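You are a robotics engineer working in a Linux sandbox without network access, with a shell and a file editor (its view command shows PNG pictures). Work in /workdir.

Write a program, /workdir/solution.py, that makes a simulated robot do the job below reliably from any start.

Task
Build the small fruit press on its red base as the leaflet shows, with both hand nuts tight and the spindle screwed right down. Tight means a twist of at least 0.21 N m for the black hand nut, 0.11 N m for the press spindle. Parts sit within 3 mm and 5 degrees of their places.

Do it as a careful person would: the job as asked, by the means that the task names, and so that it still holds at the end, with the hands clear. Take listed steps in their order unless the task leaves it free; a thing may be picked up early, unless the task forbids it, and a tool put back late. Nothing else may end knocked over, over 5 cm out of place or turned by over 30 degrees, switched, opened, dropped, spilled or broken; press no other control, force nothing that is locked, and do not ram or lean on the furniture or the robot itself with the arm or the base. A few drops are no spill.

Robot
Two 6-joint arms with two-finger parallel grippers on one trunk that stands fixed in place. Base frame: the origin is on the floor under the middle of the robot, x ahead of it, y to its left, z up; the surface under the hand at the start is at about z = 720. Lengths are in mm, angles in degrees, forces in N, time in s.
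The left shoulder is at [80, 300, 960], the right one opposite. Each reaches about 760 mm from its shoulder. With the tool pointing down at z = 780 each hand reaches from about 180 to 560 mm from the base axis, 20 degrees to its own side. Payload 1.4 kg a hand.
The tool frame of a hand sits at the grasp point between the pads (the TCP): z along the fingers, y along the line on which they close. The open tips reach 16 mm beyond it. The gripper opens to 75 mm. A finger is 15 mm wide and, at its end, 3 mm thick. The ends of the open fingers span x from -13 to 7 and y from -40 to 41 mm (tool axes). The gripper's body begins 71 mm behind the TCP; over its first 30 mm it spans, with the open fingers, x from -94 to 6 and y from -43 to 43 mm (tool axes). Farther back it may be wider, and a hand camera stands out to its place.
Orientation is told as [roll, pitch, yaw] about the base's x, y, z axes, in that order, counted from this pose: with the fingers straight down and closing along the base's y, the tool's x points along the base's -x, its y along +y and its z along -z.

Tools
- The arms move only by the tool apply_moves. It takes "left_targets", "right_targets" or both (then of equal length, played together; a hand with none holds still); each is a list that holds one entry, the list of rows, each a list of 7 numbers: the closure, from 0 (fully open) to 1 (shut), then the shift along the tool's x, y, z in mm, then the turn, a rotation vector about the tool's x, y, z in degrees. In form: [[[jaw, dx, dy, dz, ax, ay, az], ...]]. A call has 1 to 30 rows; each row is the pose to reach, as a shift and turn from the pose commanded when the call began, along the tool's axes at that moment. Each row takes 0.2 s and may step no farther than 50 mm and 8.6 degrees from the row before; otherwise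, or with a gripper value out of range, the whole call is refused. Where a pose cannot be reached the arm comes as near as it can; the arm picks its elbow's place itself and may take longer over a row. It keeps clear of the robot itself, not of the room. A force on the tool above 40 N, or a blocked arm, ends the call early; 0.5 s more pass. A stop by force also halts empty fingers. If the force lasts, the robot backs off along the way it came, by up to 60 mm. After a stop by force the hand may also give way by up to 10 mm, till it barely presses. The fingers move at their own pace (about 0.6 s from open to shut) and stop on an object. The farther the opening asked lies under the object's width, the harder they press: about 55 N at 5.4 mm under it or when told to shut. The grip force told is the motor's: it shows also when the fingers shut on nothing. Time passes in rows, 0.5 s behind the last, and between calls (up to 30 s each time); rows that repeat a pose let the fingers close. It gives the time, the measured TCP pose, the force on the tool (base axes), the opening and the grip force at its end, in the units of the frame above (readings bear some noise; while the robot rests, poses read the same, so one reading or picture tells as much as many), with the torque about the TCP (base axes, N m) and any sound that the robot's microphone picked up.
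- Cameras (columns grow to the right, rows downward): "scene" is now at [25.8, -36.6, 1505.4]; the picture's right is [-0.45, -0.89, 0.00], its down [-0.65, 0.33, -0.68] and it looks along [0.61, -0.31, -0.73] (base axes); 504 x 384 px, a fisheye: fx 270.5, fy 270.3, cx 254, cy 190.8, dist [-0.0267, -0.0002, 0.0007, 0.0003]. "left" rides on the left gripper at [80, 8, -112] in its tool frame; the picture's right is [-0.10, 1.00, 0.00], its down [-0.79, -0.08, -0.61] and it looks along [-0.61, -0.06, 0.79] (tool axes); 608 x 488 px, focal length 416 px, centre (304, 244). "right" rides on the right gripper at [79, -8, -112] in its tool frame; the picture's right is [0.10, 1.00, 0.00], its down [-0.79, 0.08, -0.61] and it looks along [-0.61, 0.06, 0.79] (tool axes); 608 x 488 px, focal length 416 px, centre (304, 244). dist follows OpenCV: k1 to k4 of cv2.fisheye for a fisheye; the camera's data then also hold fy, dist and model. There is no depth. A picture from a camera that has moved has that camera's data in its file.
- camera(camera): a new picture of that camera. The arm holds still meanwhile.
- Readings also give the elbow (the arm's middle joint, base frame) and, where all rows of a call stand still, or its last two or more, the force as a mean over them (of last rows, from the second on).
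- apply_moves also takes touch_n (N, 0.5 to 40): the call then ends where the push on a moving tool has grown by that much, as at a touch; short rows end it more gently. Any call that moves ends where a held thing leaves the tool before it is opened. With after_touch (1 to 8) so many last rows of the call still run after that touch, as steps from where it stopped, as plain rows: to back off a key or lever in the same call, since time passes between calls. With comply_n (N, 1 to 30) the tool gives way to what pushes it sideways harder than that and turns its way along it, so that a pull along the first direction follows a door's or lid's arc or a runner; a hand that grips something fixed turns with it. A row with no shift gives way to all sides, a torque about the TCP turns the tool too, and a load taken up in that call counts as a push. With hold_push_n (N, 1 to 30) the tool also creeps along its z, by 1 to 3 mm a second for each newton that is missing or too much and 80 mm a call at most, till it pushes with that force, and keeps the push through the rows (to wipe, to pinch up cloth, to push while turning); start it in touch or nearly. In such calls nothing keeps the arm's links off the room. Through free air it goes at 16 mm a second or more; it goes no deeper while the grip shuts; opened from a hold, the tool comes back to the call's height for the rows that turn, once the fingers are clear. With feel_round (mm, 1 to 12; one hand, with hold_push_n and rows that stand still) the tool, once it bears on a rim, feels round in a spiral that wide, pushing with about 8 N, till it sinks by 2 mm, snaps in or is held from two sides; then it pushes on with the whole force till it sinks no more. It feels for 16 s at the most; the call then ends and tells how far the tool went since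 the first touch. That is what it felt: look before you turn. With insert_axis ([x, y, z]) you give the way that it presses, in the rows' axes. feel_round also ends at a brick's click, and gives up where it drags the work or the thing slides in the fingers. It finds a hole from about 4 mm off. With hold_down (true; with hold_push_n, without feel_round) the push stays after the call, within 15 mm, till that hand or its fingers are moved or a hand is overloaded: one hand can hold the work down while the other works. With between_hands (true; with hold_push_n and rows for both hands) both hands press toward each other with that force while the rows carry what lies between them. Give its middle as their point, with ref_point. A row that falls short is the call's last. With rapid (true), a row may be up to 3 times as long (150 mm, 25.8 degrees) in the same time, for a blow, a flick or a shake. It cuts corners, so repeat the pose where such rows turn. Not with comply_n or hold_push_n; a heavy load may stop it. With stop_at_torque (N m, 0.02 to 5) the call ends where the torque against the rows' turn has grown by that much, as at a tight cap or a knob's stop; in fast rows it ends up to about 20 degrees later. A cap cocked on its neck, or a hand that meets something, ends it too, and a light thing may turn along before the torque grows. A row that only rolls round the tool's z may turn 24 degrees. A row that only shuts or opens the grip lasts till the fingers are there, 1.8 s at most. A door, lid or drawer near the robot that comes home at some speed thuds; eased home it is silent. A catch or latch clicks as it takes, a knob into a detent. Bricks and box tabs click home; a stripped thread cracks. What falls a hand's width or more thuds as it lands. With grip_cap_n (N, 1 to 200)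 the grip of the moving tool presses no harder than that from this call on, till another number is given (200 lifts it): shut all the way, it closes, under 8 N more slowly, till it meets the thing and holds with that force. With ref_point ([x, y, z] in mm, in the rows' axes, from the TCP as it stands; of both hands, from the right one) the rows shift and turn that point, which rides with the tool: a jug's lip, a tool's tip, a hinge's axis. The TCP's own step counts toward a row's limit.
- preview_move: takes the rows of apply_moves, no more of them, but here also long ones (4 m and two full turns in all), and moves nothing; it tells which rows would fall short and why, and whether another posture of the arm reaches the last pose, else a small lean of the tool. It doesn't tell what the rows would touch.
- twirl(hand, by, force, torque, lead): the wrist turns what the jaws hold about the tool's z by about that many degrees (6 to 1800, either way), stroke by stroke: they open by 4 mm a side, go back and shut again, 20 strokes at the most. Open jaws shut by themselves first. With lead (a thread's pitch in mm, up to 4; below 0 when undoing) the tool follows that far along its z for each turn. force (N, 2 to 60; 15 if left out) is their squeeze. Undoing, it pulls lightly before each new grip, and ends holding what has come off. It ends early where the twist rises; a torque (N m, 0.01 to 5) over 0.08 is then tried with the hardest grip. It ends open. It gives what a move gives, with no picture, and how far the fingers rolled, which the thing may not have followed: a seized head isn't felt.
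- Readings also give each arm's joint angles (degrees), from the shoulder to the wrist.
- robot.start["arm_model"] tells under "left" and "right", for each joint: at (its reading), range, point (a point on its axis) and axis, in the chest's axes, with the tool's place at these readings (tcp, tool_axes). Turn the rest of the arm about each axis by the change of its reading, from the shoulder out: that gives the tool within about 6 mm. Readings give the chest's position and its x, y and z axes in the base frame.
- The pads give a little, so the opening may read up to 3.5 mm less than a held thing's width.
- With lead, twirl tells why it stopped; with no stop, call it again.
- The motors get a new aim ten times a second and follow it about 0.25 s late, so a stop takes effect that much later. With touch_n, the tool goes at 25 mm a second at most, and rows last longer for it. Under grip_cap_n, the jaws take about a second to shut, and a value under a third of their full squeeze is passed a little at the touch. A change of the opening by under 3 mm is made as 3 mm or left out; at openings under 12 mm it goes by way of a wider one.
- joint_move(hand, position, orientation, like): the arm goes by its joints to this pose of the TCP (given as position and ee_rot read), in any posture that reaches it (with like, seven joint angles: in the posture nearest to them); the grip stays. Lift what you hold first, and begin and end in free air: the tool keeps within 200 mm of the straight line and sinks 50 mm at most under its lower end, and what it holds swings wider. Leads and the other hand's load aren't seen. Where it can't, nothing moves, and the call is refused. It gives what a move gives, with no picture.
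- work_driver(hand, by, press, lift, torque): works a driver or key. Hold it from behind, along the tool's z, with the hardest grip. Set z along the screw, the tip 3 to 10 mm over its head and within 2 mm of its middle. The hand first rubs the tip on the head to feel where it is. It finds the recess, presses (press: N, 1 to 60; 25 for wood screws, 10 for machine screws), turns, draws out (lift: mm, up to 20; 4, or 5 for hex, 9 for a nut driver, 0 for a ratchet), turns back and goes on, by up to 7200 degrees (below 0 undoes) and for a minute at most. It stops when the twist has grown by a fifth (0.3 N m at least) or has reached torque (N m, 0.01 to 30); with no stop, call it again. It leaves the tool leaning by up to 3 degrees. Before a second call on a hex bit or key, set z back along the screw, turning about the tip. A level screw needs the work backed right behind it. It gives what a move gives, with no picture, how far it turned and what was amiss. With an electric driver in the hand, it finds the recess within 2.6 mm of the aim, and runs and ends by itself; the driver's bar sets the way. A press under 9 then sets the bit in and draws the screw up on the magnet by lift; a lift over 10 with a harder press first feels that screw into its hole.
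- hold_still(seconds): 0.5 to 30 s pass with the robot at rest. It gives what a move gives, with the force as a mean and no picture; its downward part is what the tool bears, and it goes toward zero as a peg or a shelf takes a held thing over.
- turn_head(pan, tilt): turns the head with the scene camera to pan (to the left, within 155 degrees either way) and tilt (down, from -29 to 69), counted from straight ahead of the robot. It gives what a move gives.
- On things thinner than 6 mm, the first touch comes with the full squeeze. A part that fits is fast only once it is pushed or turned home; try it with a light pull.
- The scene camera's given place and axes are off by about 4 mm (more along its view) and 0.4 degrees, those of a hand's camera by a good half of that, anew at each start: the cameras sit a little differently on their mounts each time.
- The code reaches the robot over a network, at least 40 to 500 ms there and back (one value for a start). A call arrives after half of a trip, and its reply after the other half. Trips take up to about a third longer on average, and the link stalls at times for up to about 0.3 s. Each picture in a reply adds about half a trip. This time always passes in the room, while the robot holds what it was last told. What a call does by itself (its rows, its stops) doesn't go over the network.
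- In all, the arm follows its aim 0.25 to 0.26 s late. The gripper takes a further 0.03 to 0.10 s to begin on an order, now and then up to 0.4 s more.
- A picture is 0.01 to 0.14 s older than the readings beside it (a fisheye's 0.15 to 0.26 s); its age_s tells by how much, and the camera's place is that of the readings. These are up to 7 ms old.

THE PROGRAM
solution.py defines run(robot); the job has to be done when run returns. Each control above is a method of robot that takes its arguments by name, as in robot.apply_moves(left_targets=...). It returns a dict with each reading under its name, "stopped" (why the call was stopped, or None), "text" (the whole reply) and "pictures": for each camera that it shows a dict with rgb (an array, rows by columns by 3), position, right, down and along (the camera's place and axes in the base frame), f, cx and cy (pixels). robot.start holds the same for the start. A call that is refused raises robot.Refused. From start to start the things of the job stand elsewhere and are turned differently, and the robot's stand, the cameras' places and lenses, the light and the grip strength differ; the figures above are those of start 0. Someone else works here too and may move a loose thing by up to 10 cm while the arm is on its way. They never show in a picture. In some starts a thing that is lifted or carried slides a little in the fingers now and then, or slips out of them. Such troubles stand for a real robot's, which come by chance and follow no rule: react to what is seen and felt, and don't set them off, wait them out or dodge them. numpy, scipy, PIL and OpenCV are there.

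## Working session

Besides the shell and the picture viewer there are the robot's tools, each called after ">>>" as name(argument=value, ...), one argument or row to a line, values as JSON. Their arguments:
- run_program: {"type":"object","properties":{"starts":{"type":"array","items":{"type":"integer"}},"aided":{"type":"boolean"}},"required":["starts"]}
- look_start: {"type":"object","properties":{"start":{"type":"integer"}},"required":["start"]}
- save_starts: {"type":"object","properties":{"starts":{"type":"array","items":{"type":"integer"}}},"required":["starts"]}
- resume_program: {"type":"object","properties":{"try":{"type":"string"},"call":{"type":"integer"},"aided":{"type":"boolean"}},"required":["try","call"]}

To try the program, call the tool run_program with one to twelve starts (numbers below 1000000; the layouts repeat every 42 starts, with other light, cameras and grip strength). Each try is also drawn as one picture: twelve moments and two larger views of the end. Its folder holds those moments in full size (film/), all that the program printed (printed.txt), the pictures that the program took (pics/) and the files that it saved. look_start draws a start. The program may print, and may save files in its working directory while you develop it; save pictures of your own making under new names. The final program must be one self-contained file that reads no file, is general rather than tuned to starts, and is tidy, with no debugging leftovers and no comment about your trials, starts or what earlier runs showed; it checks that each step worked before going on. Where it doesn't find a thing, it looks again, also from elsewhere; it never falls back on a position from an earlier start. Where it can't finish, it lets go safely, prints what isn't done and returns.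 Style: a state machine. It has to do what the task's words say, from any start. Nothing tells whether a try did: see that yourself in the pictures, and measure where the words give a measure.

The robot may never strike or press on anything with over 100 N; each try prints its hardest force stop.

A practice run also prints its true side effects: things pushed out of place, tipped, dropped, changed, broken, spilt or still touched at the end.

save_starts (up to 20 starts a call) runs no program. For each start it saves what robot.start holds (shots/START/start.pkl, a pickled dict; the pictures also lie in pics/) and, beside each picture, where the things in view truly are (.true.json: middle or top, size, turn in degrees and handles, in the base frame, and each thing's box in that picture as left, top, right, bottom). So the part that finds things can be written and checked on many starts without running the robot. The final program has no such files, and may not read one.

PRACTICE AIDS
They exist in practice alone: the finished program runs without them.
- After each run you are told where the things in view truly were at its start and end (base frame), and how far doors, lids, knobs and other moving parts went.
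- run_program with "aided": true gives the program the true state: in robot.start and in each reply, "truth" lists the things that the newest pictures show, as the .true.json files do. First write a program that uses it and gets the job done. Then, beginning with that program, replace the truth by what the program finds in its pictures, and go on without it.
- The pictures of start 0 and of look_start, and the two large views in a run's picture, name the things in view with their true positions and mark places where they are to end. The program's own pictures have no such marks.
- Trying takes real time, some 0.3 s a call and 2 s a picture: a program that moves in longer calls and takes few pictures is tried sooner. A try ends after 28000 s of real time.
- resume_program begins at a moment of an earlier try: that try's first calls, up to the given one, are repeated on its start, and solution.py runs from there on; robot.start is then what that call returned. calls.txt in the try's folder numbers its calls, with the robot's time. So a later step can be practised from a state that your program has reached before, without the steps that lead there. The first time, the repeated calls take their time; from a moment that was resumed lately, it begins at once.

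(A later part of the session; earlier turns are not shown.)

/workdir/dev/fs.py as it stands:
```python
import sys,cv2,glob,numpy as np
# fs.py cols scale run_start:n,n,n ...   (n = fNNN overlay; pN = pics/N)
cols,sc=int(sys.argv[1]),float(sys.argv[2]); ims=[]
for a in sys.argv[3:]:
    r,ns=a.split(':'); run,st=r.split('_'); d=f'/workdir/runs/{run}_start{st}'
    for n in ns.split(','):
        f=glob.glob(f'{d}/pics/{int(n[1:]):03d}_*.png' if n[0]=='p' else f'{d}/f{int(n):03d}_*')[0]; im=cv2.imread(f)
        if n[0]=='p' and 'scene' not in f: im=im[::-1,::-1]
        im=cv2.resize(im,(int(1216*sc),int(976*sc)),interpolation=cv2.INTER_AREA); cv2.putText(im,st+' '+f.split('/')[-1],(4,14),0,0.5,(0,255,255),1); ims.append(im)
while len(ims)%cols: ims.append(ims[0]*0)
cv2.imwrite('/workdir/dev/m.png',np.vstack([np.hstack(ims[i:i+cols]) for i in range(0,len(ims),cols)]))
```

View /workdir/dev/m.png

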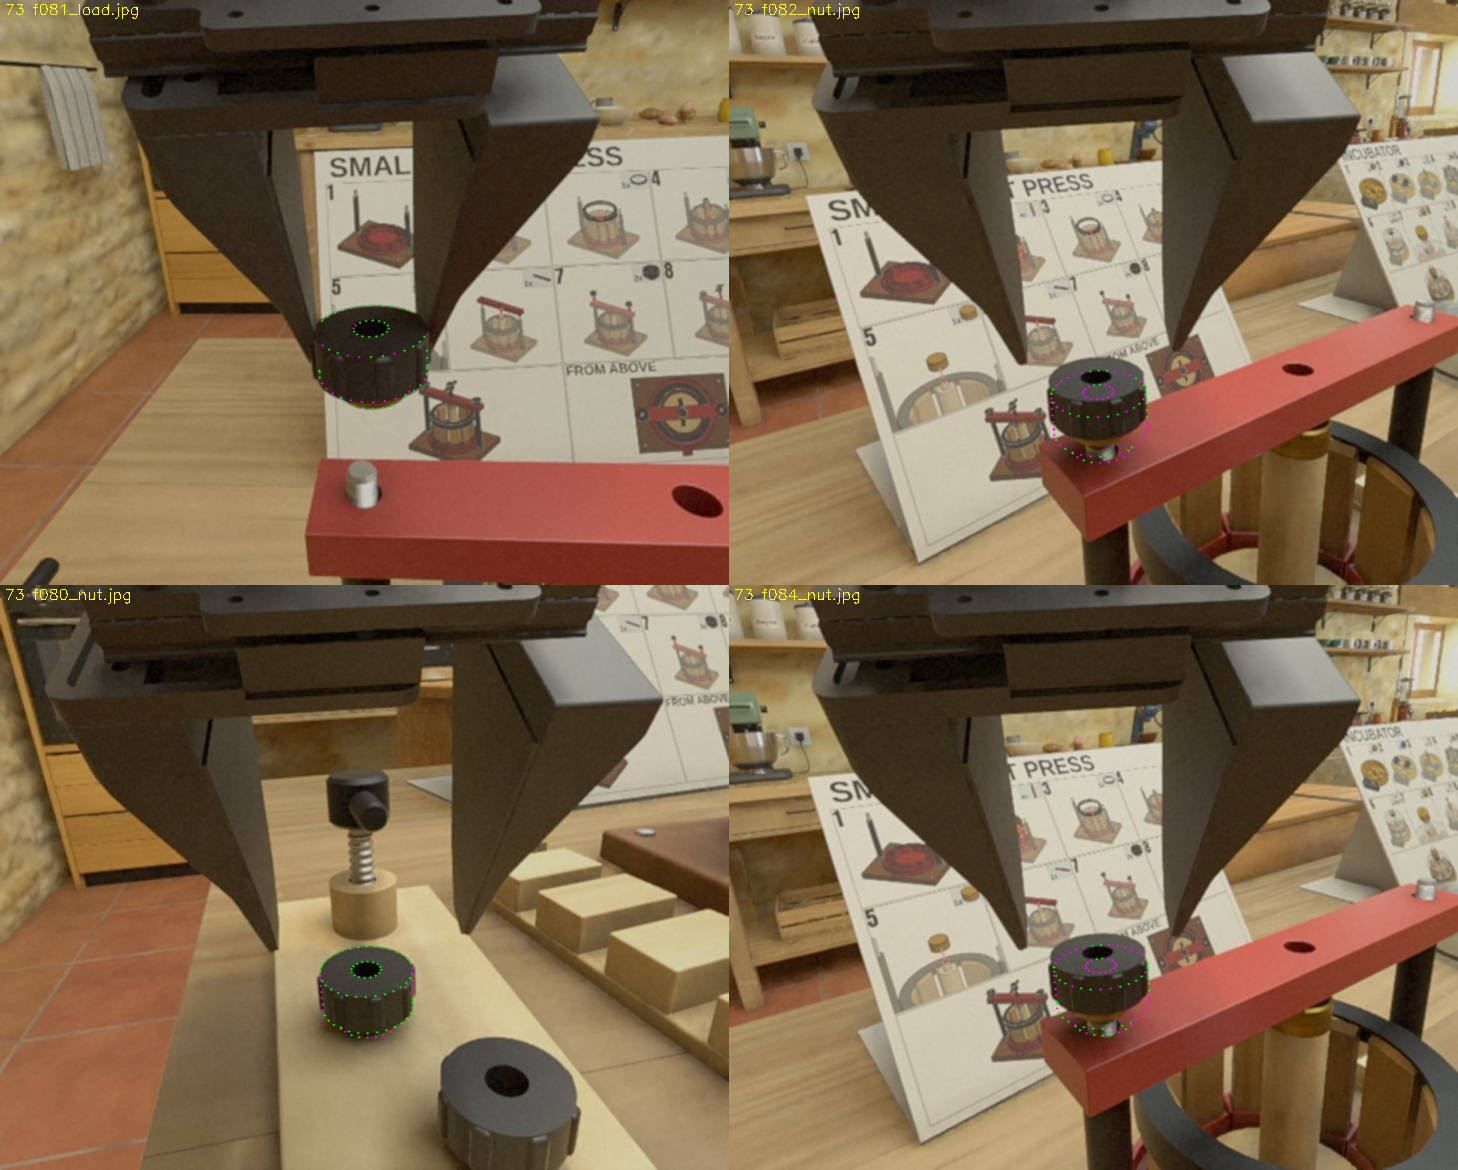

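```bash
cd /workdir && for s in 62 64 66 69 70 79 80; do echo "== $s"; awk '/MOVE (nut|spindle)/{p=1} p&&/STATE bring/{b=1} b&&/(HELD|  load|base|  fit|hover|landed|turned|TROUBLE|SLID|REGRIP)/{print} /STATE (let_go|recover|regrip)/{b=0}' runs/037_start$s/log.txt | cut -d' ' -f2- | sed 's/  */ /g' | cut -c1-100 ; done > dev/a1.txt; grep -c "" dev/a1.txt; sed -n 1,135p dev/a1.txt
```

```text
247
== 62
 HELD [-4.16 -0.68 1.46] 0 est 0.64 op 30.6
 load nut [ 1.45 -0.06 0.29 -0.02 -0. 0.01] [44] [0.75] op 30.6
 base left [ 1.07 2.03 0.2 0.32 -0.25 -0.02] [16 96] [0.52 0.91]
 hover [-0.2 -1.13 43.7 -0.48 -0.16 0.12]
 HELD [-3.48 -0.73 0.85] 1 est 0.25 op 30.6
 load nut [ 1.67 -0.09 -0.02 -0.02 0.13 0.01] [51] [0.86] op 30.6
 base left [ 0.4 -0.04 0.37 0.12 -0.12 -0.08] [32 92] [0.57 0.93]
 hover [-0.75 1.78 20.88 0.11 0.38 -0.2 ]
 base right [-1.17 0.51 0.37 -0.1 -0.14 -0.03] [10 47] [0.71 0.81]
 fit nut [-1.94 1.69 0.74 0.03 -0.15 0. ] [29] [0.88]
 landed [0. 0.] [-0.48 1.97 7.71 0.01 -0.36 -0.33] [ 0. -1.3 2.5]
 turned 6.63 pulled [-0.69 -2.22 8.13 -0.24 0.17 0.24] [-2.1 1.1 -5.1]
 HELD [ 2. -0.16 -0.04] 2 est 0.29 op 28.6
 load nut [ 0.92 0.05 0.48 -0.03 -1.74 0. ] [55] [0.85] op 28.6
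 base right [-0.67 1.25 1.26 0.02 0.01 -0.11] [ 20 142] [0.59 0.92]
 hover [ 1.27 0.5 41.03 0.14 -1.91 -0.08]
 HELD [-0.09 -1.95 0.28] 0 est 0.36 op 28.6
 load nut [ 0.75 -0. 0.73 0.02 -1.69 -0.01] [49] [0.75] op 28.6
 base right [-0.69 1.01 -0.47 0.22 -0.05 0.16] [ 47 140] [0.82 0.93]
 hover [ 0.48 -1.56 19.25 0.32 0.53 -0.16]
 base left [ 1.18 0.21 -0.03 -0.03 0.16 0.09] [ 3 49] [0.21 0.88]
 fit nut [-0.33 -0.25 0.34 -0.13 0.11 -0. ] [28] [0.68]
 landed [0. 0.] [ 0.17 -0.97 9.72 -0.08 -0.37 0.19] [0. 0.5 3.8]
 turned 8.4 pulled [ 1.87 -0.85 10.96 -0.37 0.08 0.14] [-0.4 -0.1 -6.5]
 load spindle [0.99 0.02 0.69 0.07 3.68 0.01] [48] [0.72] op 26.8
SLID
 base left [-0.01 -0.08 -0.06 0.01 0. -0.01] [ 0 16] [0. 1.]
 hover [-8.08 0.19 53.39 0.07 3.85 -0.5 ]
 base right [-0.58 0.36 -0.01 -0.01 -0.11 -0.01] [ 10 101] [0.91 0.93]
 fit spindle [-1.42 0.54 0.21 0.05 -0.05 0.04] [56] [0.86]
 landed [0. 0.] [-1.71 0.05 9. -0.29 -0.46 -0.12] [ 2.1 -2.2 1.6]
 turned 7.36 pulled [-1.66 -2.14 9.59 0.05 0.52 0.08] [ 2.6 -2.1 -3.6]
== 64
 HELD [-4.53 -0.48 2.13] 0 est 0.45 op 30.3
 load nut [ 1.17 0.08 -0.96 0. 0.24 -0. ] [46] [0.77] op 30.3
 base left [ 0.3 1.95 0.3 0.32 -0.02 -0.06] [22 90] [0.79 0.87]
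 hover [ 0.12 -0.33 43.16 -0.21 0.16 -0.25]
 HELD [-3.72 -1.14 0.32] 0 est 0.31 op 30.6
 load nut [ 1.06 0.06 -0.65 0. -0.19 0. ] [49] [0.83] op 30.6
 base left [-0.23 -0.08 0.13 0.07 -0.15 0.02] [39 77] [0.93 0.81]
 hover [ 0.44 -0.43 20.17 0.22 -0.21 -0.02]
 base right [-1.01 0.62 0.35 -0.09 -0.12 -0.05] [ 9 45] [0.69 0.79]
 fit nut [-1.79 1.78 0.82 -0.04 -0.21 0. ] [29] [0.85]
 landed [0. 0.] [ 0.52 1.26 9.3 0.05 -0.48 -0.17] [-4.3 2.3 1.9]
 turned 8.22 pulled [-0.08 -1.47 10.41 -0.25 0.14 0.19] [ 3. -1.6 -0.9]
 HELD [ 2.31 -0.22 0.85] 0 est 0.25 op 29.1
 load nut [-1.14 0. 1.23 0.01 -0.09 -0. ] [49] [0.88] op 29.1
 base right [-1.48 1.58 -0.26 0.14 0.01 0.07] [ 73 134] [0.82 0.91]
 hover [ 1.86 0.81 43.61 0.2 -0.13 0.3 ]
 HELD [-0.47 0.17 0.18] 0 est 0.14 op 29.1
 load nut [-1.14 0.04 1.26 -0.01 -0.19 0. ] [47] [0.84] op 29.1
 base right [0.52 1.15 0.56 0.27 0.13 0.03] [108 110] [0.86 0.91]
 hover [-0.87 2.37 22.87 0.14 0.3 -0.01]
 base left [ 0.57 1. 0.91 -0.23 0.08 0.02] [14 49] [0.82 0.78]
 fit nut [-1.57 -0.64 1.67 0. -0.05 0. ] [19] [0.7]
 landed [0. 0.] [ 3.71 -2.27 10.13 0.22 -0.29 0.05] [-1. -0.8 3.5]
 turned 7.86 pulled [-1.37 0.68 9.68 -0.17 -0.03 0.4 ] [-1.7 -0.7 -7.3]
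 load spindle [-7.29 0.08 -7.21 0.07 7.54 -0.05] [38] [0.79] op 27.0
SLID
 base left [ 0.16 0.38 0.63 -0.05 0.06 -0.04] [ 0 19] [0. 1.]
 hover [-12.08 0.31 60.85 0.23 8.35 -0.31]
 load spindle [-11.22 -0.3 -9.24 -0.09 -8.58 0.08] [43] [0.74] op 27.0
SLID
 base left [-0.11 0.17 1.09 -0. 0.03 -0.03] [ 0 47] [0. 0.92]
 hover [ 8.74 1. 51.17 0.26 -8.52 0.17]
 load spindle [-0.54 -0.04 -2.2 0.33 -1.17 -0.02] [46] [0.72] op 27.0
 base right [-0.7 0.59 0.7 -0.09 0.14 -0.06] [ 5 65] [0.83 0.96]
 hover [-4.17 0.49 48.64 0.74 0.42 -0.16]
 base left [ 1.63 1.14 -1.12 -0.04 0.02 -0.18] [ 21 122] [0.84 0.98]
 fit spindle [ 0.43 -0.68 0.71 -0.01 -0.06 0.03] [17] [0.77]
 landed [0. 0.] [-0.61 -1.51 12.22 -0.23 -0.26 0.21] [0.5 1.5 2.2]
 turned 11.01 pulled [-2.27 0.22 12.6 -0.2 0.19 0.54] [ 0.4 -0.1 -4.4]
== 66
 HELD [-0.01 0.5 1.49] 0 est 0.46 op 30.7
 load nut [-1.3 0.06 -0.46 -0.02 0.17 0.01] [50] [0.91] op 30.7
 base left [ 1.81 0.46 -0.66 0.22 -0.23 -0.03] [25 85] [0.76 0.86]
 hover [ 0.24 0.79 43.73 -0.45 0.1 -0.4 ]
 HELD [ 0.67 -1.06 -0.6 ] 0 est 0.4 op 30.7
 load nut [-1.34 0.07 -0.38 0. 0.04 -0. ] [51] [0.93] op 30.7
 base left [-0.08 0.02 0.42 -0.06 -0.1 0.01] [55 72] [0.9 0.86]
 hover [-1.2 0.95 21.45 0.14 0.15 -0.16]
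 base right [-0.66 0.71 0.34 -0.18 -0.19 0.01] [14 48] [0.78 0.77]
 fit nut [ 0.73 0.06 -0.31 -0.05 -0.28 0. ] [29] [0.78]
 landed [0. 0.] [-1.02 1.21 9.57 -0.03 -0.16 0.06] [-0.1 -0.1 2.4]
 turned 7.29 pulled [-2.31 -0.66 17.93 0.09 -0.64 0.33] [-5. 2.5 -3. ]
 HELD [-0.13 -0.19 0.57] 6 est 0.14 op 30.7
 load nut [-0.32 0.12 -0.91 0.03 -6. -0.01] [50] [0.96] op 30.7
SLID
 landed [0. 0.] [-1.78 1.45 9.4 -0.11 -0.08 -0.19] [ 1. -0.6 1.3]
 turned 7.21 pulled [-0.04 1.81 9.42 -0.05 0.36 -0.18] [-1.1 0.8 -2.5]
 HELD [-0.13 -0.35 1.08] 0 est 0.19 op 29.6
 load nut [-0. 0.09 0.88 0.02 -0.3 -0. ] [49] [0.92] op 29.6
 base right [ 0.67 2.43 -0.02 0.31 -0.09 -0.07] [126 107] [0.82 0.89]
 hover [ 0.48 -1.36 40.42 0.01 -0.05 0.27]
 HELD [ 0.12 -2.1 -0.62] 1 est 0.17 op 29.6
 load nut [ 0.17 0.04 0.55 -0.01 0.02 0. ] [48] [0.91] op 29.6
 base right [-0.79 -0.43 0.26 0.12 -0.06 0.11] [145 84] [0.87 0.88]
 hover [-1.04 -0.13 20.18 0.16 0.58 0.18]
 base left [ 0.43 0.24 0.02 -0.03 0.05 0.05] [11 54] [0.69 0.87]
 fit nut [-0.16 -0.72 0.82 -0.02 0.02 0. ] [21] [0.72]
 landed [0. 0.] [-0.04 0.08 9.75 -0.25 -0.44 -0.09] [0.9 0. 3.6]
 turned 8.38 pulled [-0.77 -0.36 10.61 -0.33 -0.19 0.3 ] [ 0.4 0.4 -5. ]
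 load spindle [-0.64 -0.13 -1.4 -0. -3.13 -0.12] [53] [0.8] op 27.0
SLID
 base left [ 0.18 -0.42 -0.46 0.08 0.02 -0.04] [ 1 44] [1. 0.92]
 hover [-3.86 3.12 45.81 1.17 -1.32 0.05]
 base right [-0.01 0.63 0.1 -0. -0.16 -0.04] [ 11 100] [0.92 0.95]
 fit spindle [-0.77 -0.57 -1.08 0.07 0.63 -0.06] [40] [0.58]
 landed [0. 0.] [-0.79 -0.58 9.86 -0.13 -0.4 -0.27] [ 1.2 -1.9 2.3]
 turned 8.36 pulled [-0.86 0.74 11.26 -0.23 0.11 0.11] [-2. 1.1 -4.6]
== 69
 HELD [-1.51 -0.75 1.04] 0 est 0.28 op 30.7
 load nut [ 0.49 0.04 0.61 -0.01 0.16 0. ] [48] [0.81] op 30.7
 base left [ 0.91 1.35 -0.59 0.23 -0.17 -0.11] [20 95] [0.62 0.89]
 hover [ 0.75 -0.8 43.17 -0.12 0.13 -0.23]
 HELD [-1.24 -0.87 -0.02] 0 est 0.11 op 30.7
 load nut [ 0.52 0.06 0.55 -0.04 0.27 0.01] [48] [0.84] op 30.7
 base left [-0.47 -0.34 1.11 0.05 0.03 0.03] [55 82] [0.9 0.82]
 hover [ 0.56 -0.48 22.11 0.17 0.11 -0.17]
 base right [-0.49 0.84 0.29 -0.14 -0.06 -0.11] [ 6 46] [0.46 0.82]
 fit nut [-1.29 1.49 0.78 -0.03 -0.09 -0. ] [27] [0.87]
 landed [0. 0.] [-0.28 1.78 7.87 0.11 -0.48 -0.3 ] [-0.9 0.4 2.3]
 turned 7.34 pulled [-1.09 -0.06 8.75 -0.16 0.02 0.11] [-0.3 -0.7 -3.2]
 HELD [ 0.27 -0.22 1.44] 0 est 0.24 op 30.7
 load nut [-0.27 -0.07 0.04 0.05 0.26 -0.03] [52] [0.83] op 30.7
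 base right [-0.14 1.34 1.14 0.03 -0.03 -0.11] [ 35 143] [0.88 0.91]
 hover [ 0.98 -0.69 44.54 -0.41 0.21 -0.2 ]
 HELD [-0.38 -2.49 0.01] 0 est 0.05 op 30.7
 load nut [-0.28 -0.06 0.07 0.04 0.2 -0.02] [50] [0.79] op 30.7
 base right [-0.26 -0.08 0.12 0.07 0.02 0.08] [ 64 114] [0.88 0.9 ]
 hover [-1.05 0.67 21.71 0.04 0.02 0.04]
 base left [ 0.51 0.47 0.56 -0.06 0.06 -0.09] [19 57] [0.9 0.86]
 fit nut [-1.76 -0.35 0.47 0.03 -0.11 -0. ] [26] [0.9]
 landed [0. 0.] [ 1.57 0.02 9.79 -0.17 -0.14 -0.31] [-0.3 -1.4 3.3]
```

```bash
cd /workdir && grep -h STOCK runs/037*/log.txt | cut -c1-400 | sed "s/('sta', [0-9, -]*), //g"; for s in 69 80; do grep -n -B9 "TROUBLE the nut" runs/037_start$s/log.txt | cut -c1-150; done; grep -n -B9 "TROUBLE the hoop" runs/037_start64/log.txt | cut -c1-150; awk '/MOVE spindle/{p=1} p' runs/037_start64/log.txt | grep -v -E "route|exam|base|crank" | cut -c1-150 | head -90
```

```text
148 STOCK missing [] [('cro', 295, 21, 718, 1), ('hoo', 358, -375, 719, 3), ('plu', 618, -360, 720, 2), ('nut', 351, 228, 726
154 STOCK missing [] [('cro', 325, -65, 719, 3), ('hoo', 389, -373, 719, 5), ('plu', 561, -355, 719, 4), ('nut', 481, 228, 72
774 STOCK missing [] [('cro', 325, -64, 719, 3), ('hoo', 331, -367, 719, 4), ('plu', 561, -355, 719, 4), ('nut', 482, 228, 726, 4), ('nut', 539, 254, 725, 4), ('spi', 611, 244, 725, -1), ('cap', 422, 239, 725, 4)]
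1890 STOCK missing [] [('spi', 654, 239, 725, -1)]
154 STOCK missing [] [('cro', 307, -2, 718, 1), ('hoo', 406, -383, 719, 0), ('plu', 618, -383, 719, 0), ('nut', 532, 219, 726, 0
153 STOCK missing [] [('cro', 344, -63, 719, 1), ('hoo', 407, -378, 719, 0), ('plu', 651, -368, 720, 1), ('nut', 511, 231, 72
1402 STOCK missing [] [('nut', 341, -70, 719, 1), ('spi', 641, 233, 725, -1)]
1470 STOCK missing [] [('nut', 341, -70, 719, 1), ('spi', 641, 233, 725, -1)]
152 STOCK missing [] [('cro', 312, 34, 718, 1), ('hoo', 425, -386, 719, 0), ('plu', 686, -324, 720, 2), ('nut', 375, 231, 726
150 STOCK missing [] [('cro', 327, -52, 719, 1), ('hoo', 423, -372, 719, 0), ('plu', 599, -359, 720, 1), ('nut', 377, 225, 72
150 STOCK missing [] [('cro', 321, -114, 719, 1), ('hoo', 372, -375, 719, 2), ('plu', 556, -356, 719, 1), ('nut', 532, 242, 7
156 STOCK missing [] [('cro', 303, -59, 719, 1), ('hoo', 418, -385, 720, 0), ('plu', 660, -339, 720, 0), ('nut', 446, 224, 72
1569 STOCK missing [] [('nut', 312, -122, 720, 0), ('spi', 576, 234, 725, -1)]
903-1503 STATE choose t 1426.8 call 688
904-1504 MOVE nut right 13.97 (32, 20) [304.89 -61.57 719.26] 0.0 [ 478.86 -169.11  913.  ] final
905-1504 STATE fetch t 1426.8 call 688
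906-1505   route 8 5.32 [19.31 45.  ]
907-1511   route 1 4.77 [45.   40.15]
908-1515   fit nut [ 1.66 -0.54  1.1   0.22  0.07 -0.  ] [66] [0.88]
909-      -> f097
910-1518   fit nut [ 0.33  0.51  0.44 -0.   -0.   -0.  ] [2] [0.03]
911-      -> f098
912:1518 TROUBLE the nut is not where it was
572-714 STATE choose t 611.1 call 350
573-716 MOVE hoop right 6.69 (16, 15) [ 389.81 -373.21  719.85] 0.0 [476.74 -47.95 828.7 ] final
574-716 STATE fetch t 611.1 call 350
575-716   route 6 3.29 [ 7.15 45.  ]
576-722   route 5 0.31 [45. 45.]
577-724   fit hoop [ 1.09 -0.45 -0.31 -0.05 -0.19 -0.  ] [108] [0.92]
578-      -> f051
579-727   fit hoop [ 0.09 -1.04 -0.07  0.06  0.01  0.  ] [6] [0.07]
580-      -> f052
581:727 TROUBLE the hoop is not where it was
1763 MOVE spindle left 6.6 (28, 45) [611.48 244.42 725.16] 0.0 [476.74 -47.95 890.3 ] final
1763 STATE fetch t 1614.0 call 831
1768   fit spindle [ 1.93 -0.2  -0.56  0.02 -0.25  0.01] [56] [0.73]
      -> f101
1770   fit spindle [-0.33  0.8   0.63 -0.03 -0.05 -0.98] [55] [0.72]
      -> f102
1771   grasp err [-1.16 -0.63 -0.08  0.33 -0.11 -0.02]
1772   opening 27.0
1773 STATE bring t 1632.8 call 841
1779   load spindle [-7.29  0.08 -7.21  0.07  7.54 -0.05] [38] [0.79] op 27.0
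      -> f103
1779 SLID
1779   hover [-12.08   0.31  60.85   0.23   8.35  -0.31]
1786   load spindle [-11.22  -0.3   -9.24  -0.09  -8.58   0.08] [43] [0.74] op 27.0
      -> f104
1787 SLID
1787   hover [ 8.74  1.   51.17  0.26 -8.52  0.17]
1787 STATE regrip t 1643.7 call 847
1787 REGRIP
1795   load spindle [13.92  0.28 15.64  0.04  8.53 -0.05] [45] [0.78] op 27.0
      -> f105
1795 SLID
1796   hover [-3.14 -1.56 38.3  -0.6   8.3  -0.14]
1802   peck [0. 0.] [ 2.88 -1.57 21.86 -0.34 -0.51  0.07] [-4.   1.   0.7]
1803    creep [-2.54  3.31  6.56] [-0.4 -0.7 -1.3]
1804    creep [2.74 0.45 3.57] [ 0.7 -0.4  3.2]
1806    creep [ 3.3  -0.28  3.26] [-4.3  1.8  3.3]
1807    creep [ 3.99 -0.96  3.34] [-1.8 -0.5  3.2]
1810 STATE choose t 1667.2 call 859
1810 MOVE spindle left 6.15 (28, 45) [617.53 245.68 725.16] 0.0 [476.74 -47.95 890.3 ] final
1810 STATE fetch t 1667.2 call 859
1813   fit spindle [ -1.34 -14.48  -0.66   0.02   0.05   0.32] [13] [0.16]
      -> f106
1813 TROUBLE the spindle is not where it was
1813 STATE recover t 1670.2 call 862
1819 STATE survey t 1678.4 call 866
1857   find spindle
1890 STOCK missing [] [('spi', 654, 239, 725, -1)]
1890 STATE choose t 1713.2 call 887
1895 MOVE spindle left -0.53 (12, 300) [654.41 239.27 725.87] 81.05 False shift
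1895 STATE fetch t 1713.2 call 887
1918   fit spindle [ 2.97 -0.99 -2.19  1.32 -1.62  3.85] [92] [0.91]
      -> f107
1920   fit spindle [ 0.55  1.59  0.39  0.72 -0.19 -0.05] [85] [0.88]
      -> f108
1924   grasp err [-0.98 -2.56  0.2   0.56 -0.13 -0.24]
1925   opening 10.8
1927 STATE hand_over t 1758.8 call 898
1930   load spindle [ 0.11  0.28 -0.13  0.07  0.13  0.06] [43] [0.55] op 10.8
      -> f109
1932 MEET left 4.61 (28, 30, array([324.19,  54.16, 973.4 ]), np.float64(141.36387205314884))
1948   load spindle [ 0.1   0.31 -0.14  0.03  0.02  0.05] [40] [0.51] op 10.8
      -> f110
1959   fit spindle [ 0.46 -0.63 -0.2  -0.49 -0.37 -2.63] [78] [0.97]
      -> f111
1962   fit spindle [ 0.07 -0.5  -1.43  0.11 -0.52 -0.27] [74] [0.91]
      -> f112
1965   grasp err [-0.42  0.32 -0.79 -0.19 -0.08  0.05]
1966   opening 27.0
1975 STATE bring t 1796.6 call 916
1982   load spindle [-0.54 -0.04 -2.2   0.33 -1.17 -0.02] [46] [0.72] op 27.0
      -> f113
1982   hover [-4.17  0.49 48.64  0.74  0.42 -0.16]
1991   fit spindle [ 0.43 -0.68  0.71 -0.01 -0.06  0.03] [17] [0.77]
      -> f114
1996 STATE fit t 1812.7 call 921
2004    creep [-0.6  -1.61 12.42] [2.5 1.6 1.5]
2006    creep [-0.61 -1.51 12.22] [0.5 1.5 2.2]
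2006   landed [0. 0.] [-0.61 -1.51 12.22 -0.23 -0.26  0.21] [0.5 1.5 2.2]
2013    creep [-1.89  0.31 12.63] [ 0.3  0.3 -4. ]
2014    creep [-2.1  -0.   12.59] [-2.  -2.5 -5.5]
2016    creep [-2.27  0.22 12.6 ] [ 0.4 -0.1 -4.4]
2016   turned 11.01 pulled [-2.27  0.22 12.6  -0.2   0.19  0.54] [ 0.4 -0.1 -4.4]
2016 STATE let_go t 1826.9 call 931
2021 STATE screw_spindle t 1831.2 call 934
2025   gauge spindle [ -0.01  -0.01  -1.18 172.69] [81] [0.88] h 10.92
      -> f115
2082   push 4 -3.27 [ 11.94 -20.58   9.09] [2.9 0.3 4.4] 0.06
2085   push 7 1.35 [ 10.53 -22.08   8.56] [4.3 2.9 3. ] 0.13
2087   push 10 9.31 [  7.08 -22.4    8.16] [7.1 2.6 3.9] 0.17
2090   push 12 18.97 [  3.02 -21.81   7.93] [9.  2.7 4. ] 0.2
2092   push 14 28.43 [ -0.56 -20.24   8.15] [12.6  0.6  3.8] 0.24
2102   push 4 -3.5 [  2.94 -26.37   6.75] [3.6 0.1 3.8] 0.09
2105   push 7 -1.48 [  2.01 -26.44   6.48] [6.3 0.7 3.1] 0.16
2107   push 10 1.95 [  0.42 -26.63   5.99] [ 8.5 -0.8  3.6] 0.22
2110   push 12 3.36 [ -0.23 -26.43   5.93] [11.2 -0.9  2.3] 0.28
2120   gauge spindle [-0.09  0.26  0.92 62.49] [58] [0.83] h 1.09
      -> f116
2120 STATE tick_off t 1908.1 call 976
2120 CHECKPOINT s0 call 976 t 1908.1
```

```bash
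cd /workdir && python3 dev/fs.py 3 0.45 037_64:102,103,104,105,106,113; grep -n -B9 "TROUBLE" runs/037_start69/log.txt | cut -c1-190; grep -h STOCK runs/037*/log.txt | grep -o "('cap'[0-9, -]*)" | tr '\n' ' '
```

```text
828-1331 STATE choose t 1279.8 call 618
829-1332 MOVE nut right 11.94 (32, 30) [345.49 -67.65 719.22] 0.0 [ 479.48 -161.56  913.  ] final
830-1332 STATE fetch t 1279.8 call 618
831-1333   route 8 2.45 [16.26 45.  ]
832-1340   route 2 3.31 [45.  18.4]
833-1344   fit nut [-3.43 -1.52  0.08 -0.02 -0.4   0.  ] [70] [0.85]
834-      -> f086
835-1345   TEXT 624 right hand out of reach, approached as far as the arm can: row 3 (row 3: the arm would meet the robot's body; short by 14.0 mm and 1.0 degrees)
836-1345 STOP None ["right hand out of reach, approached as far as the arm can: row 3 (row 3: the arm would meet the robot's body; short by 14.0 mm and 1.0 degrees)"]
837:1345 TROUBLE the right arm was stopped: out of reach
--
875-1402 STATE choose t 1348.9 call 651
876-1403 MOVE nut right 11.56 (32, 30) [341.58 -70.52 719.78] 0.0 [ 479.48 -161.56  913.  ] final
877-1403 STATE fetch t 1348.9 call 651
878-1403   route 1 4.84 [45. 45.]
879-1410   route 1 1.21 [45.   18.27]
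880-1414   fit nut [-0.83  1.36  1.02  0.16  0.02 -0.  ] [67] [0.82]
881-      -> f087
882-1416   TEXT 656 right hand out of reach, approached as far as the arm can: row 3 (row 3: the arm would meet the robot's body; short by 6.0 mm and 0.0 degrees)
883-1416 STOP None ["right hand out of reach, approached as far as the arm can: row 3 (row 3: the arm would meet the robot's body; short by 6.0 mm and 0.0 degrees)"]
884:1416 TROUBLE the right arm was stopped: out of reach
('cap', 291, 240, 725, 2) ('cap', 424, 239, 720, 9) ('cap', 422, 239, 725, 4) ('cap', 475, 240, 726, 0) ('cap', 455, 248, 720, 6) ('cap', 317, 247, 721, 6) ('cap', 317, 237, 725, 0) ('cap', 476, 255, 720, 7) ('cap', 389, 237, 720, 5) 
```

View /workdir/dev/m.png

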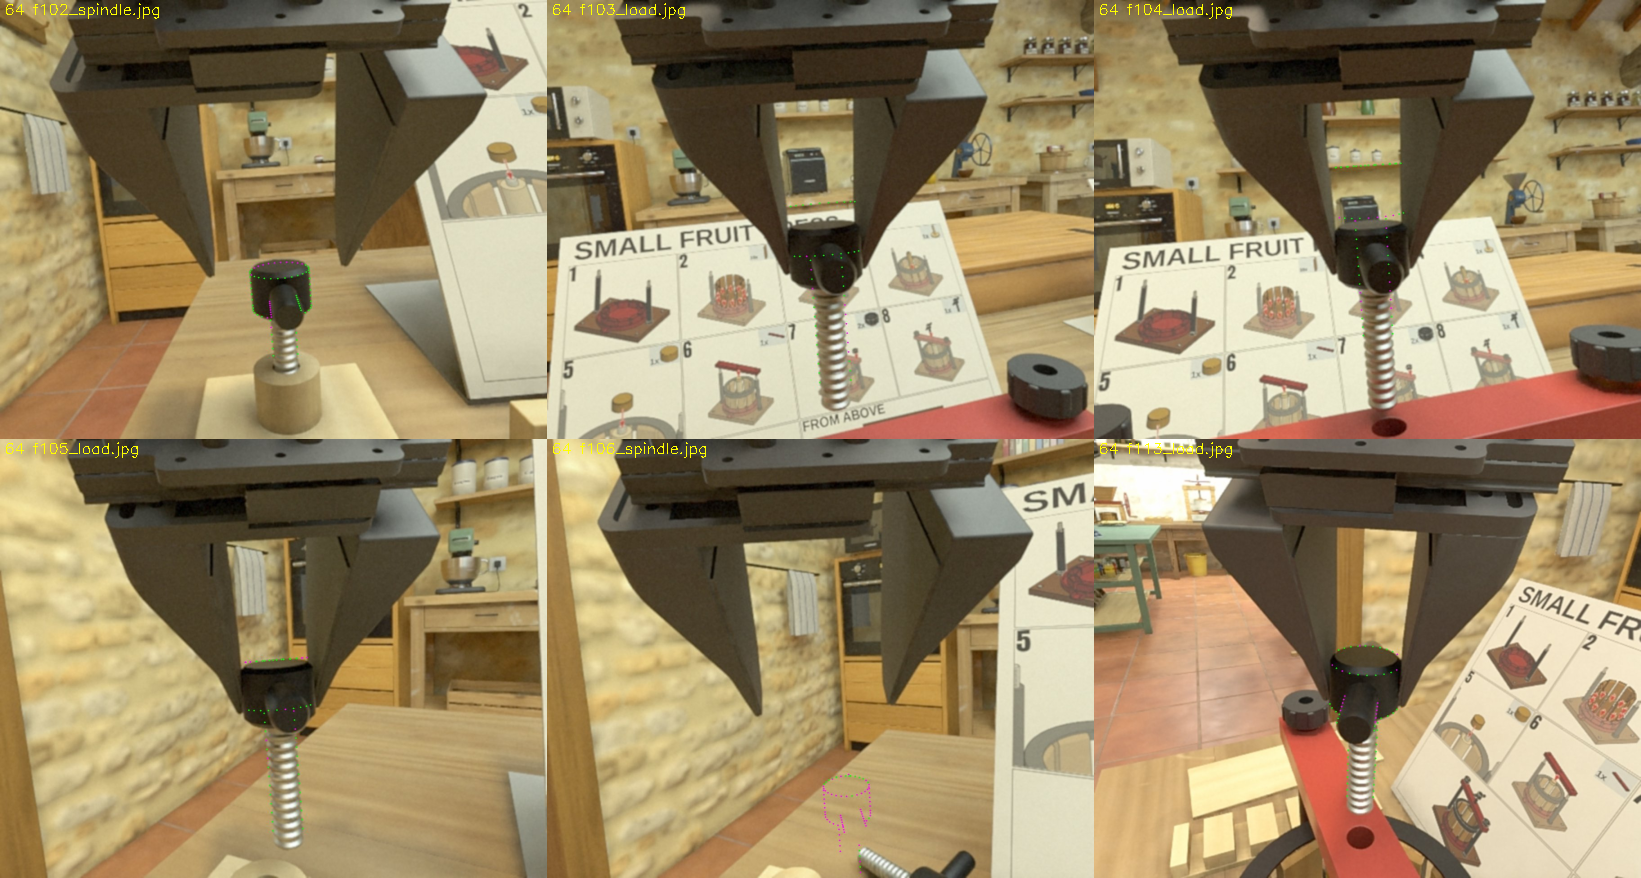

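```bash
cd /workdir && cat src/b_shape.py && sed -n '/def make_spindle/,/def make_rack/p' src/c_parts.py && sed -n '/^class Trace/,$p' src/d_view.py; cat dev/q3.py
```

```text
# ---------------------------------------------------------------- shapes

ANY = np.zeros(3)
LIGHTER = unit(np.ones(3))
DARKER = -LIGHTER
REDDER = unit(np.array([0.5, -1.0, -0.3]))


class Shape:
    """Edge samples to be found in pictures, and convex solids that hide things and may be hit.

    Each sample has a tangent, a direction towards its own face, and the tint by which that face
    differs from what lies across the edge. A sample with a radius lies on a rod's outline.
    """

    def __init__(self):
        self.points, self.tangents, self.sides, self.tints = (np.zeros((0, 3)) for _ in range(4))
        self.radii = np.zeros(0)
        self.solids = []

    def add(self, points, tangents, sides, tint, radius=0.0):
        for name, value in zip(("points", "tangents", "sides", "tints"), (points, tangents, sides, tint)):
            setattr(self, name, np.vstack([getattr(self, name), np.broadcast_to(value, points.shape)]))
        self.radii = np.r_[self.radii, np.full(len(points), radius)]

    def line(self, a, b, side, tint, count, radius=0.0):
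        a, b = np.asarray(a, float), np.asarray(b, float)
        share = (np.arange(count)[:, None] + 0.75) / (count + 0.5)
        self.add(a + share * (b - a), unit(b - a), side, tint, radius)

    def rectangle(self, frame, half_x, half_y, tint, counts, inside=True):
        """The four edges of a rectangle; counts are the samples along x and along y."""
        for sign in (1, -1):
            way = -sign if inside else sign
            ends = carry(frame, [(-half_x, sign * half_y, 0), (half_x, sign * half_y, 0)])
            self.line(*ends, way * frame[:3, 1], tint, counts[0])
            ends = carry(frame, [(sign * half_x, -half_y, 0), (sign * half_x, half_y, 0)])
            self.line(*ends, way * frame[:3, 0], tint, counts[1])

    def circle(self, centre, radius, tint, count, inside=True):
        out = compass((np.arange(count) + 0.5) * 360 / count)
        self.add(np.asarray(centre, float) + radius * out, np.cross(Z, out), -out if inside else out, tint)

    def outline(self, a, b, radius, tint, count):
        for sign in (1, -1):
            self.line(a, b, ANY, tint, count, sign * radius)

    def hull(self, corners):
        corners = np.asarray(corners, float)
        planes = np.unique(np.round(ConvexHull(corners).equations, 4), axis=0)
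        middle = corners.mean(0)
        self.solids.append((planes, middle, np.linalg.norm(corners - middle, axis=1).max()))

    def box(self, frame, half_x, half_y, low, high):
        self.hull(carry(frame, list(itertools.product((-half_x, half_x), (-half_y, half_y), (low, high)))))

    def drum(self, x, y, radius, low, high):
        ring = radius * compass(np.arange(0, 360, 22.5)) + (x, y, 0)
        self.hull(np.vstack([ring + low * Z, ring + high * Z]))

    def tube(self, inner, outer, low, high):
        for angle in range(0, 360, 15):
            ends = compass(np.array([angle, angle + 15.0]))
            self.hull([r * e + z * Z for r in (inner * 1.009, outer) for e in ends for z in (low, high)])

    def capsule(self, a, b, radius):
        ball = radius * unit(np.array([way for way in itertools.product((-1.0, 0, 1), repeat=3) if any(way)]))
        self.hull(np.vstack([a + ball, b + ball]))

    def cover(self, points, eye, margin=-0.25):
        """How far along the way from each point to the eye this shape's surface lies; 0 if the way is free."""
        shares = np.zeros(len(points))
        rays = eye - points
        ways = unit(rays)
        for planes, middle, radius in self.solids:
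            near = np.flatnonzero(np.linalg.norm(np.cross(ways, middle - eye), axis=1) < radius + max(margin, 0))
            if len(near):
                height = points[near] @ planes[:, :3].T + planes[:, 3] - margin
                rate = rays[near] @ planes[:, :3].T
                cut = -height / np.where(np.abs(rate) < 1e-9, 1e-9, rate)
                enter = np.where(rate <= -1e-9, cut, 0).max(1)
                leave = np.minimum(np.where(rate > -1e-9, cut, 1).min(1), 1)
                shares[near] = np.maximum(shares[near], leave * (np.maximum(enter, 0) < leave))
        return shares

    def distance(self, points, beyond=40.0):
        """A lower bound of each point's distance from the shape, negative inside it."""
        least = np.full(len(points), beyond)
        for planes, middle, radius in self.solids:
            near = np.flatnonzero(((points - middle) ** 2).sum(1) < (radius + beyond) ** 2)
            if len(near):
                least[near] = np.minimum(least[near], (points[near] @ planes[:, :3].T + planes[:, 3]).max(1))
        return least

    @property
    def middle(self):
        return (self.points.min(0) + self.points.max(0)) / 2

    def seen_from(self, eye):
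        """The samples and their sides, with the rods' outlines as they lie for this eye."""
        points, sides = self.points.copy(), self.sides.copy()
        rods = self.radii != 0
        axis, radius = self.tangents[rods], self.radii[rods, None]
        toward = eye - points[rods]
        toward -= axis * (toward * axis).sum(1, keepdims=True)
        share = np.minimum(np.abs(radius) / np.linalg.norm(toward, axis=1, keepdims=True), 0.99)
        out = np.sign(radius) * np.cross(axis, unit(toward)) * np.sqrt(1 - share ** 2) + unit(toward) * share
        points[rods] += np.abs(radius) * out
        sides[rods] = -out
        return points, sides


def make_spindle():
    shape = Shape()
    shape.circle((0, 0, 54), 13.8, ANY, 28)
    shape.circle((0, 0, 72), 13.8, ANY, 28)
    shape.outline((0, 0, 54), (0, 0, 72), 13.8, DARKER, 6)
    shape.outline((0, 0, 2), (0, 0, 54), 5.9, ANY, 14)
    for sign in (1, -1):
        shape.outline((sign * 14, 0, HANDLE), (sign * 34.5, 0, HANDLE), 5.9, DARKER, 8)
    shape.drum(0, 0, 13.8, 54, 72)
    shape.drum(0, 0, 5.9, 0, 54)
    shape.hull([(x, 5.9 * y, HANDLE + 5.9 * z) for y, z, _ in compass(np.arange(0, 360, 30)) for x in (-36, 36)])
    return shape


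def make_holder():
    shape = Shape()
    shape.drum(0, 0, 16, 0, 25)
    return shape


def make_fingers(opening):
    """The fingers' outline, as the hand's own camera sees it, in the tool's frame."""
    shape = Shape()
    for sign in (1, -1):
        tip, knee, root, back_tip, back_root = (
            (x, sign * (opening / 2 + y), z) for x, y, z in
            ((6.3, 2.4, 15), (6.3, 7.45, -12.67), (6.3, 22.26, -48), (-9.5, 0.5, 15), (-47, 1.75, -33)))
        shape.line(tip, knee, -sign * Y, DARKER, 10)
        shape.line(knee, root, -sign * Y, DARKER, 14)
        shape.line(back_tip, back_root, sign * Y, DARKER, 14)
    return shape


def finger_sections(opening):
    """For each finger, the corners of its cross-sections from the tip back."""
    sections = ((15.5, -8.5, 2.4), (-12.7, -31, 7.5), (-48, -64, 22.3), (-64, -74, 23))
    return np.array([[[(x, sign * (opening / 2 + y), z) for x, y in ((6.3, 0), (6.3, thick), (back, thick), (back, 0))]
                      for z, back, thick in sections] for sign in (1, -1)])


def make_gripper(opening):
    shape = Shape()
    for finger in finger_sections(opening):
        shape.hull(finger[:2].reshape(-1, 3))
        shape.hull(finger[1:].reshape(-1, 3))
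    shape.box(pose((-42, 0, 0)), 52, 45, -100, -60)
    return shape


def make_hand(opening):
    """The gripper with its wrist and its camera."""
    shape = make_gripper(opening)
    shape.capsule((-44, 0, -115), (-44, 0, -170), 42)
    shape.capsule((0, 0, -130), (84, 0, -118), 20)
    return shape


class Trace:
    """The visible edge samples of a shape in a view.

    The shape's frame and those of the screens, (shape, frame, margin), are in the camera's frame.
    """

    def __init__(self, view, shape, frame, screens=(), border=3):
        self.view = view
        eye = inv(frame)[:3, 3]
        points, sides = shape.seen_from(eye)
        placed = carry(frame, points)
        pixels = view.project(placed)
        along = view.project(carry(frame, points + 0.5 * shape.tangents)) - pixels
        scale = 0.5 * view.focal[0] / np.linalg.norm(placed, axis=1)
        keep = (placed[:, 2] > 20) & view.within(pixels, border) & (np.linalg.norm(along, axis=1) > 0.2 * scale)
        keep[keep] = shape.cover(points[keep], eye) == 0
        for screen, where, margin in screens:
            back = inv(where)
            keep[keep] = screen.cover(carry(back, placed[keep]), back[:3, 3], margin) == 0
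        normals = unit(along)[:, ::-1] * (1, -1)
        own = view.project(carry(frame, points + 0.5 * sides)) - pixels
        normals *= np.where((own * normals).sum(1) < 0, -1, 1)[:, None]
        self.points, self.pixels, self.normals = points[keep], pixels[keep], normals[keep]
        self.tints = shape.tints[keep]

    def offsets(self, frame):
        """How far each sample moves along its normal when the shape goes to this frame."""
        return ((self.view.project(carry(frame, self.points)) - self.pixels) * self.normals).sum(1)

    def scan(self, reach):
        """Finds the edges that cross each sample's normal."""
        steps = np.arange(-np.ceil(reach) - 1.0, np.ceil(reach) + 1.01, 0.5)
        if not len(self.points):
            self.places = self.strengths = np.zeros((0, 1))
            return
        line = self.pixels[:, None] + steps[:, None] * self.normals[:, None]
        beside = (self.normals[:, ::-1] * (1, -1))[:, None]
        profile = sum(self.view.colours(line + k * beside) for k in (-1.5, -0.5, 0.5, 1.5)) / 4
        slope = profile[:, 2:] - profile[:, :-2]
        slope[:, 1:-1] = (slope[:, :-2] + 2 * slope[:, 1:-1] + slope[:, 2:]) / 4
        signed = self.tints.any(1)[:, None]
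        slope = np.where(signed, (slope * self.tints[:, None]).sum(2), np.linalg.norm(slope, axis=2))
        before, here, after = slope[:, :-2], slope[:, 1:-1], slope[:, 2:]
        peak = (here > before) & (here >= after) & (here > 0)
        self.places = steps[2:-2] + 0.25 * (before - after) / np.minimum(before - 2 * here + after, -1e-6) * peak
        self.strengths = peak * here / (profile[:, 2:-2].mean(2) + self.view.floor)

    def match(self, offsets, spread):
        """The likeliest edge for each sample, and the weight it deserves."""
        merit = self.strengths / (self.strengths + 4 * EDGE_STRENGTH)
        best = (merit * np.exp(-0.5 * ((self.places - offsets[:, None]) / spread) ** 2)).argmax(1)
        rows = np.arange(len(best))
        places, strengths = self.places[rows, best], self.strengths[rows, best]
        weights = np.clip(strengths / EDGE_STRENGTH - 0.4, 0, 1)
        return places, weights * np.maximum(1 - ((places - offsets) / (2.5 * spread)) ** 2, 0) ** 2

    def votes(self, reach):
        """The mean edge response for every shift of the samples by up to reach pixels."""
        total = np.zeros((2 * reach + 1, 2 * reach + 1), np.float32)
        sectors = np.round(np.arctan2(self.normals[:, 1], self.normals[:, 0]) * BINS / (2 * np.pi)).astype(int)
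        for (u, v), tint, sector in zip(np.round(self.pixels).astype(int), self.tints, sectors % BINS):
            left, top = max(u - reach, 0), max(v - reach, 0)
            part = self.view.edge_map(tint, sector)[top:max(v + reach + 1, 0), left:max(u + reach + 1, 0)]
            left, top = left - u + reach, top - v + reach
            total[top:top + part.shape[0], left:left + part.shape[1]] += part
        return total / max(len(self.pixels), 1)


class Fit:
    """Adjusts parameters, under a Gaussian prior about zero, till shapes lie on a view's edges.

    scene(parameters) gives the shapes' frames in the camera's frame; the shapes hide each other.
    """

    def __init__(self, view, shapes, scene, sigma, screens=(), start=None):
        self.view, self.shapes, self.scene, self.screens = view, shapes, scene, list(screens)
        self.sigma = np.asarray(sigma, float)
        self.x = np.zeros(len(self.sigma)) if start is None else np.array(start, float)
        self.covariance = np.diag(self.sigma ** 2)
        self.found = self.expected = np.zeros(len(shapes))

    def traces(self, border=3):
        frames = self.scene(self.x)
        bodies = [(shape, frame, -0.25) for shape, frame in zip(self.shapes, frames)]
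        return [Trace(self.view, shape, frame, bodies[:i] + bodies[i + 1:] + self.screens, border)
                for i, (shape, frame, _) in enumerate(bodies)]

    def slopes(self, measure):
        here = measure(self.x)
        return here, np.array([(measure(self.x + 0.01 * e) - here) / 0.01 for e in np.eye(len(self.x))]).T

    def step(self, slopes, misses, weights):
        normal = slopes.T @ (slopes * weights[:, None]) + np.diag(self.sigma ** -2)
        self.covariance = np.linalg.inv(normal)
        self.x = self.x + self.covariance @ (slopes.T @ (weights * misses) - self.x / self.sigma ** 2)

    def search(self, reach, starts=None, which=0):
        """Slides one shape over the picture from each start and moves it to the best place."""
        best = (-1.0, self.x, None, None)
        for start in [self.x] if starts is None else starts:
            self.x = np.array(start, float)
            trace = self.traces()[which]
            if len(trace.points) >= 8:
                votes = trace.votes(reach)
                v, u = np.unravel_index(votes.argmax(), votes.shape)
                if votes[v, u] > best[0]:
                    best = (float(votes[v, u]), self.x, trace, np.array([u, v]) - reach)
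        score, self.x, trace, shift = best
        if trace is not None:
            goal = (trace.pixels + shift).ravel()
            for _ in range(3):
                here, slopes = self.slopes(
                    lambda x: self.view.project(carry(self.scene(x)[which], trace.points)).ravel())
                self.step(slopes, goal - here, np.full(len(goal), 10.0 / len(goal)))
        return score

    def refine(self, spreads=(3.0, 1.5, 0.8, 0.6)):
        for spread in spreads:
            traces = self.traces()
            for trace in traces:
                trace.scan(2.5 * spread + 1)

            def measure(x):
                return np.concatenate([t.offsets(frame) for t, frame in zip(traces, self.scene(x))])

            for _ in range(4):
                pairs = [t.match(t.offsets(frame), spread) for t, frame in zip(traces, self.scene(self.x))]
                places, weights = (np.concatenate(column) for column in zip(*pairs))
                here, slopes = self.slopes(measure)
                self.step(slopes, places - here, weights / (2 * spread) ** 2)
        self.found = np.array([(weights > 0.3).sum() for _, weights in pairs])
        self.expected = np.array([len(weights) for _, weights in pairs])
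        return self

    @property
    def share(self):
        """For each shape, the part of its visible samples that lie on edges."""
        return self.found / np.maximum(self.expected, 1)


# look_at_load against truth: q3.py kinds pattern [perturb]
from off import *
import core,time
class Mock:
    def __init__(s,L):
        s.L=L; s.calibration=s; s.mount=L['mount']; s.tool=L['tool']; s.opening=L['opening']; s.as_taken=s.in_hand=L['as_taken']
        s.load=Thing(L['load'],SH[L['load']],np.eye(4))
    def screens(s,ig): return screens_of(s.L,s.tool@s.mount,lambda n,b,l:l)
core.SHOW=lambda *a:0
info=[]
core.LOG=lambda *a: info.append(a)
def est(L,v,prior=None):
    m=Mock(L)
    if prior is not None: m.as_taken=prior
    look_at_load(m,v); return m.in_hand,[a for a in info if a[0]=='  load'][-1]
if __name__=='__main__':
  kinds=sys.argv[1].split(','); dice=np.random.default_rng(1); R={}; t0=time.time(); k=0
  for L in looks(sys.argv[2]):
    if L['load'] not in kinds: continue
    k+=1
    if L['load']=='stave' and len(sys.argv)>3 and k%4: continue
    v=viewof(L); h,lg=est(L,v); name=L['load']
    base=[t[1] for t in L['things'] if t[0]=='base'][0]; off=np.r_[(475,-58)-base[:2,3],0]
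    T=[t for t in L['truth'] if KIND.get(t['name'])==name]; c=carry(L['tool']@h,Z*MID[name])+off
    if len(sys.argv)>3:
        if lg[4][0]<0.7: continue
        way=unit(L['tool'][2,:3]*(1,0,1)); s=dice.uniform(-1,1)*(20 if name in('stave','plunger') else 5); tip=dice.uniform(-15,15)
        prior=pose(s*way)@pose(9*Z)@twist((0,0,0,0,tip,0))@pose(-9*Z)@h
        h2,l2=est(L,v,prior); e=untwist(h2@inv(h)); bad=np.linalg.norm(e[:3])>2.5 or np.linalg.norm(e[3:])>3
        R.setdefault(name,[]).append(bad)
        if bad and len(sys.argv)>4: print(L['dir'][-12:],L['f'],name,'s %.0f tip %.0f'%(s,tip),e,lg[3],lg[4],l2[3],l2[4])
    elif T:
        t=min(T,key=lambda t:np.linalg.norm(t['centre']-c)); d=t['centre']-c; dt=min(t['tilt'],180-t['tilt'])-lean_of(L['tool']@h)
        bad=np.linalg.norm(d)>6 or abs(dt)>3; R.setdefault(name,[]).append(bad)
        if bad: print(L['dir'][-12:],L['f'],name,d.round(),'tilt',t['tilt'],'est %.0f'%lean_of(L['tool']@h),lg[2].round(),lg[3],lg[4])
  print({n:(sum(b),len(b)) for n,b in R.items()},int(time.time()-t0),'s')
```

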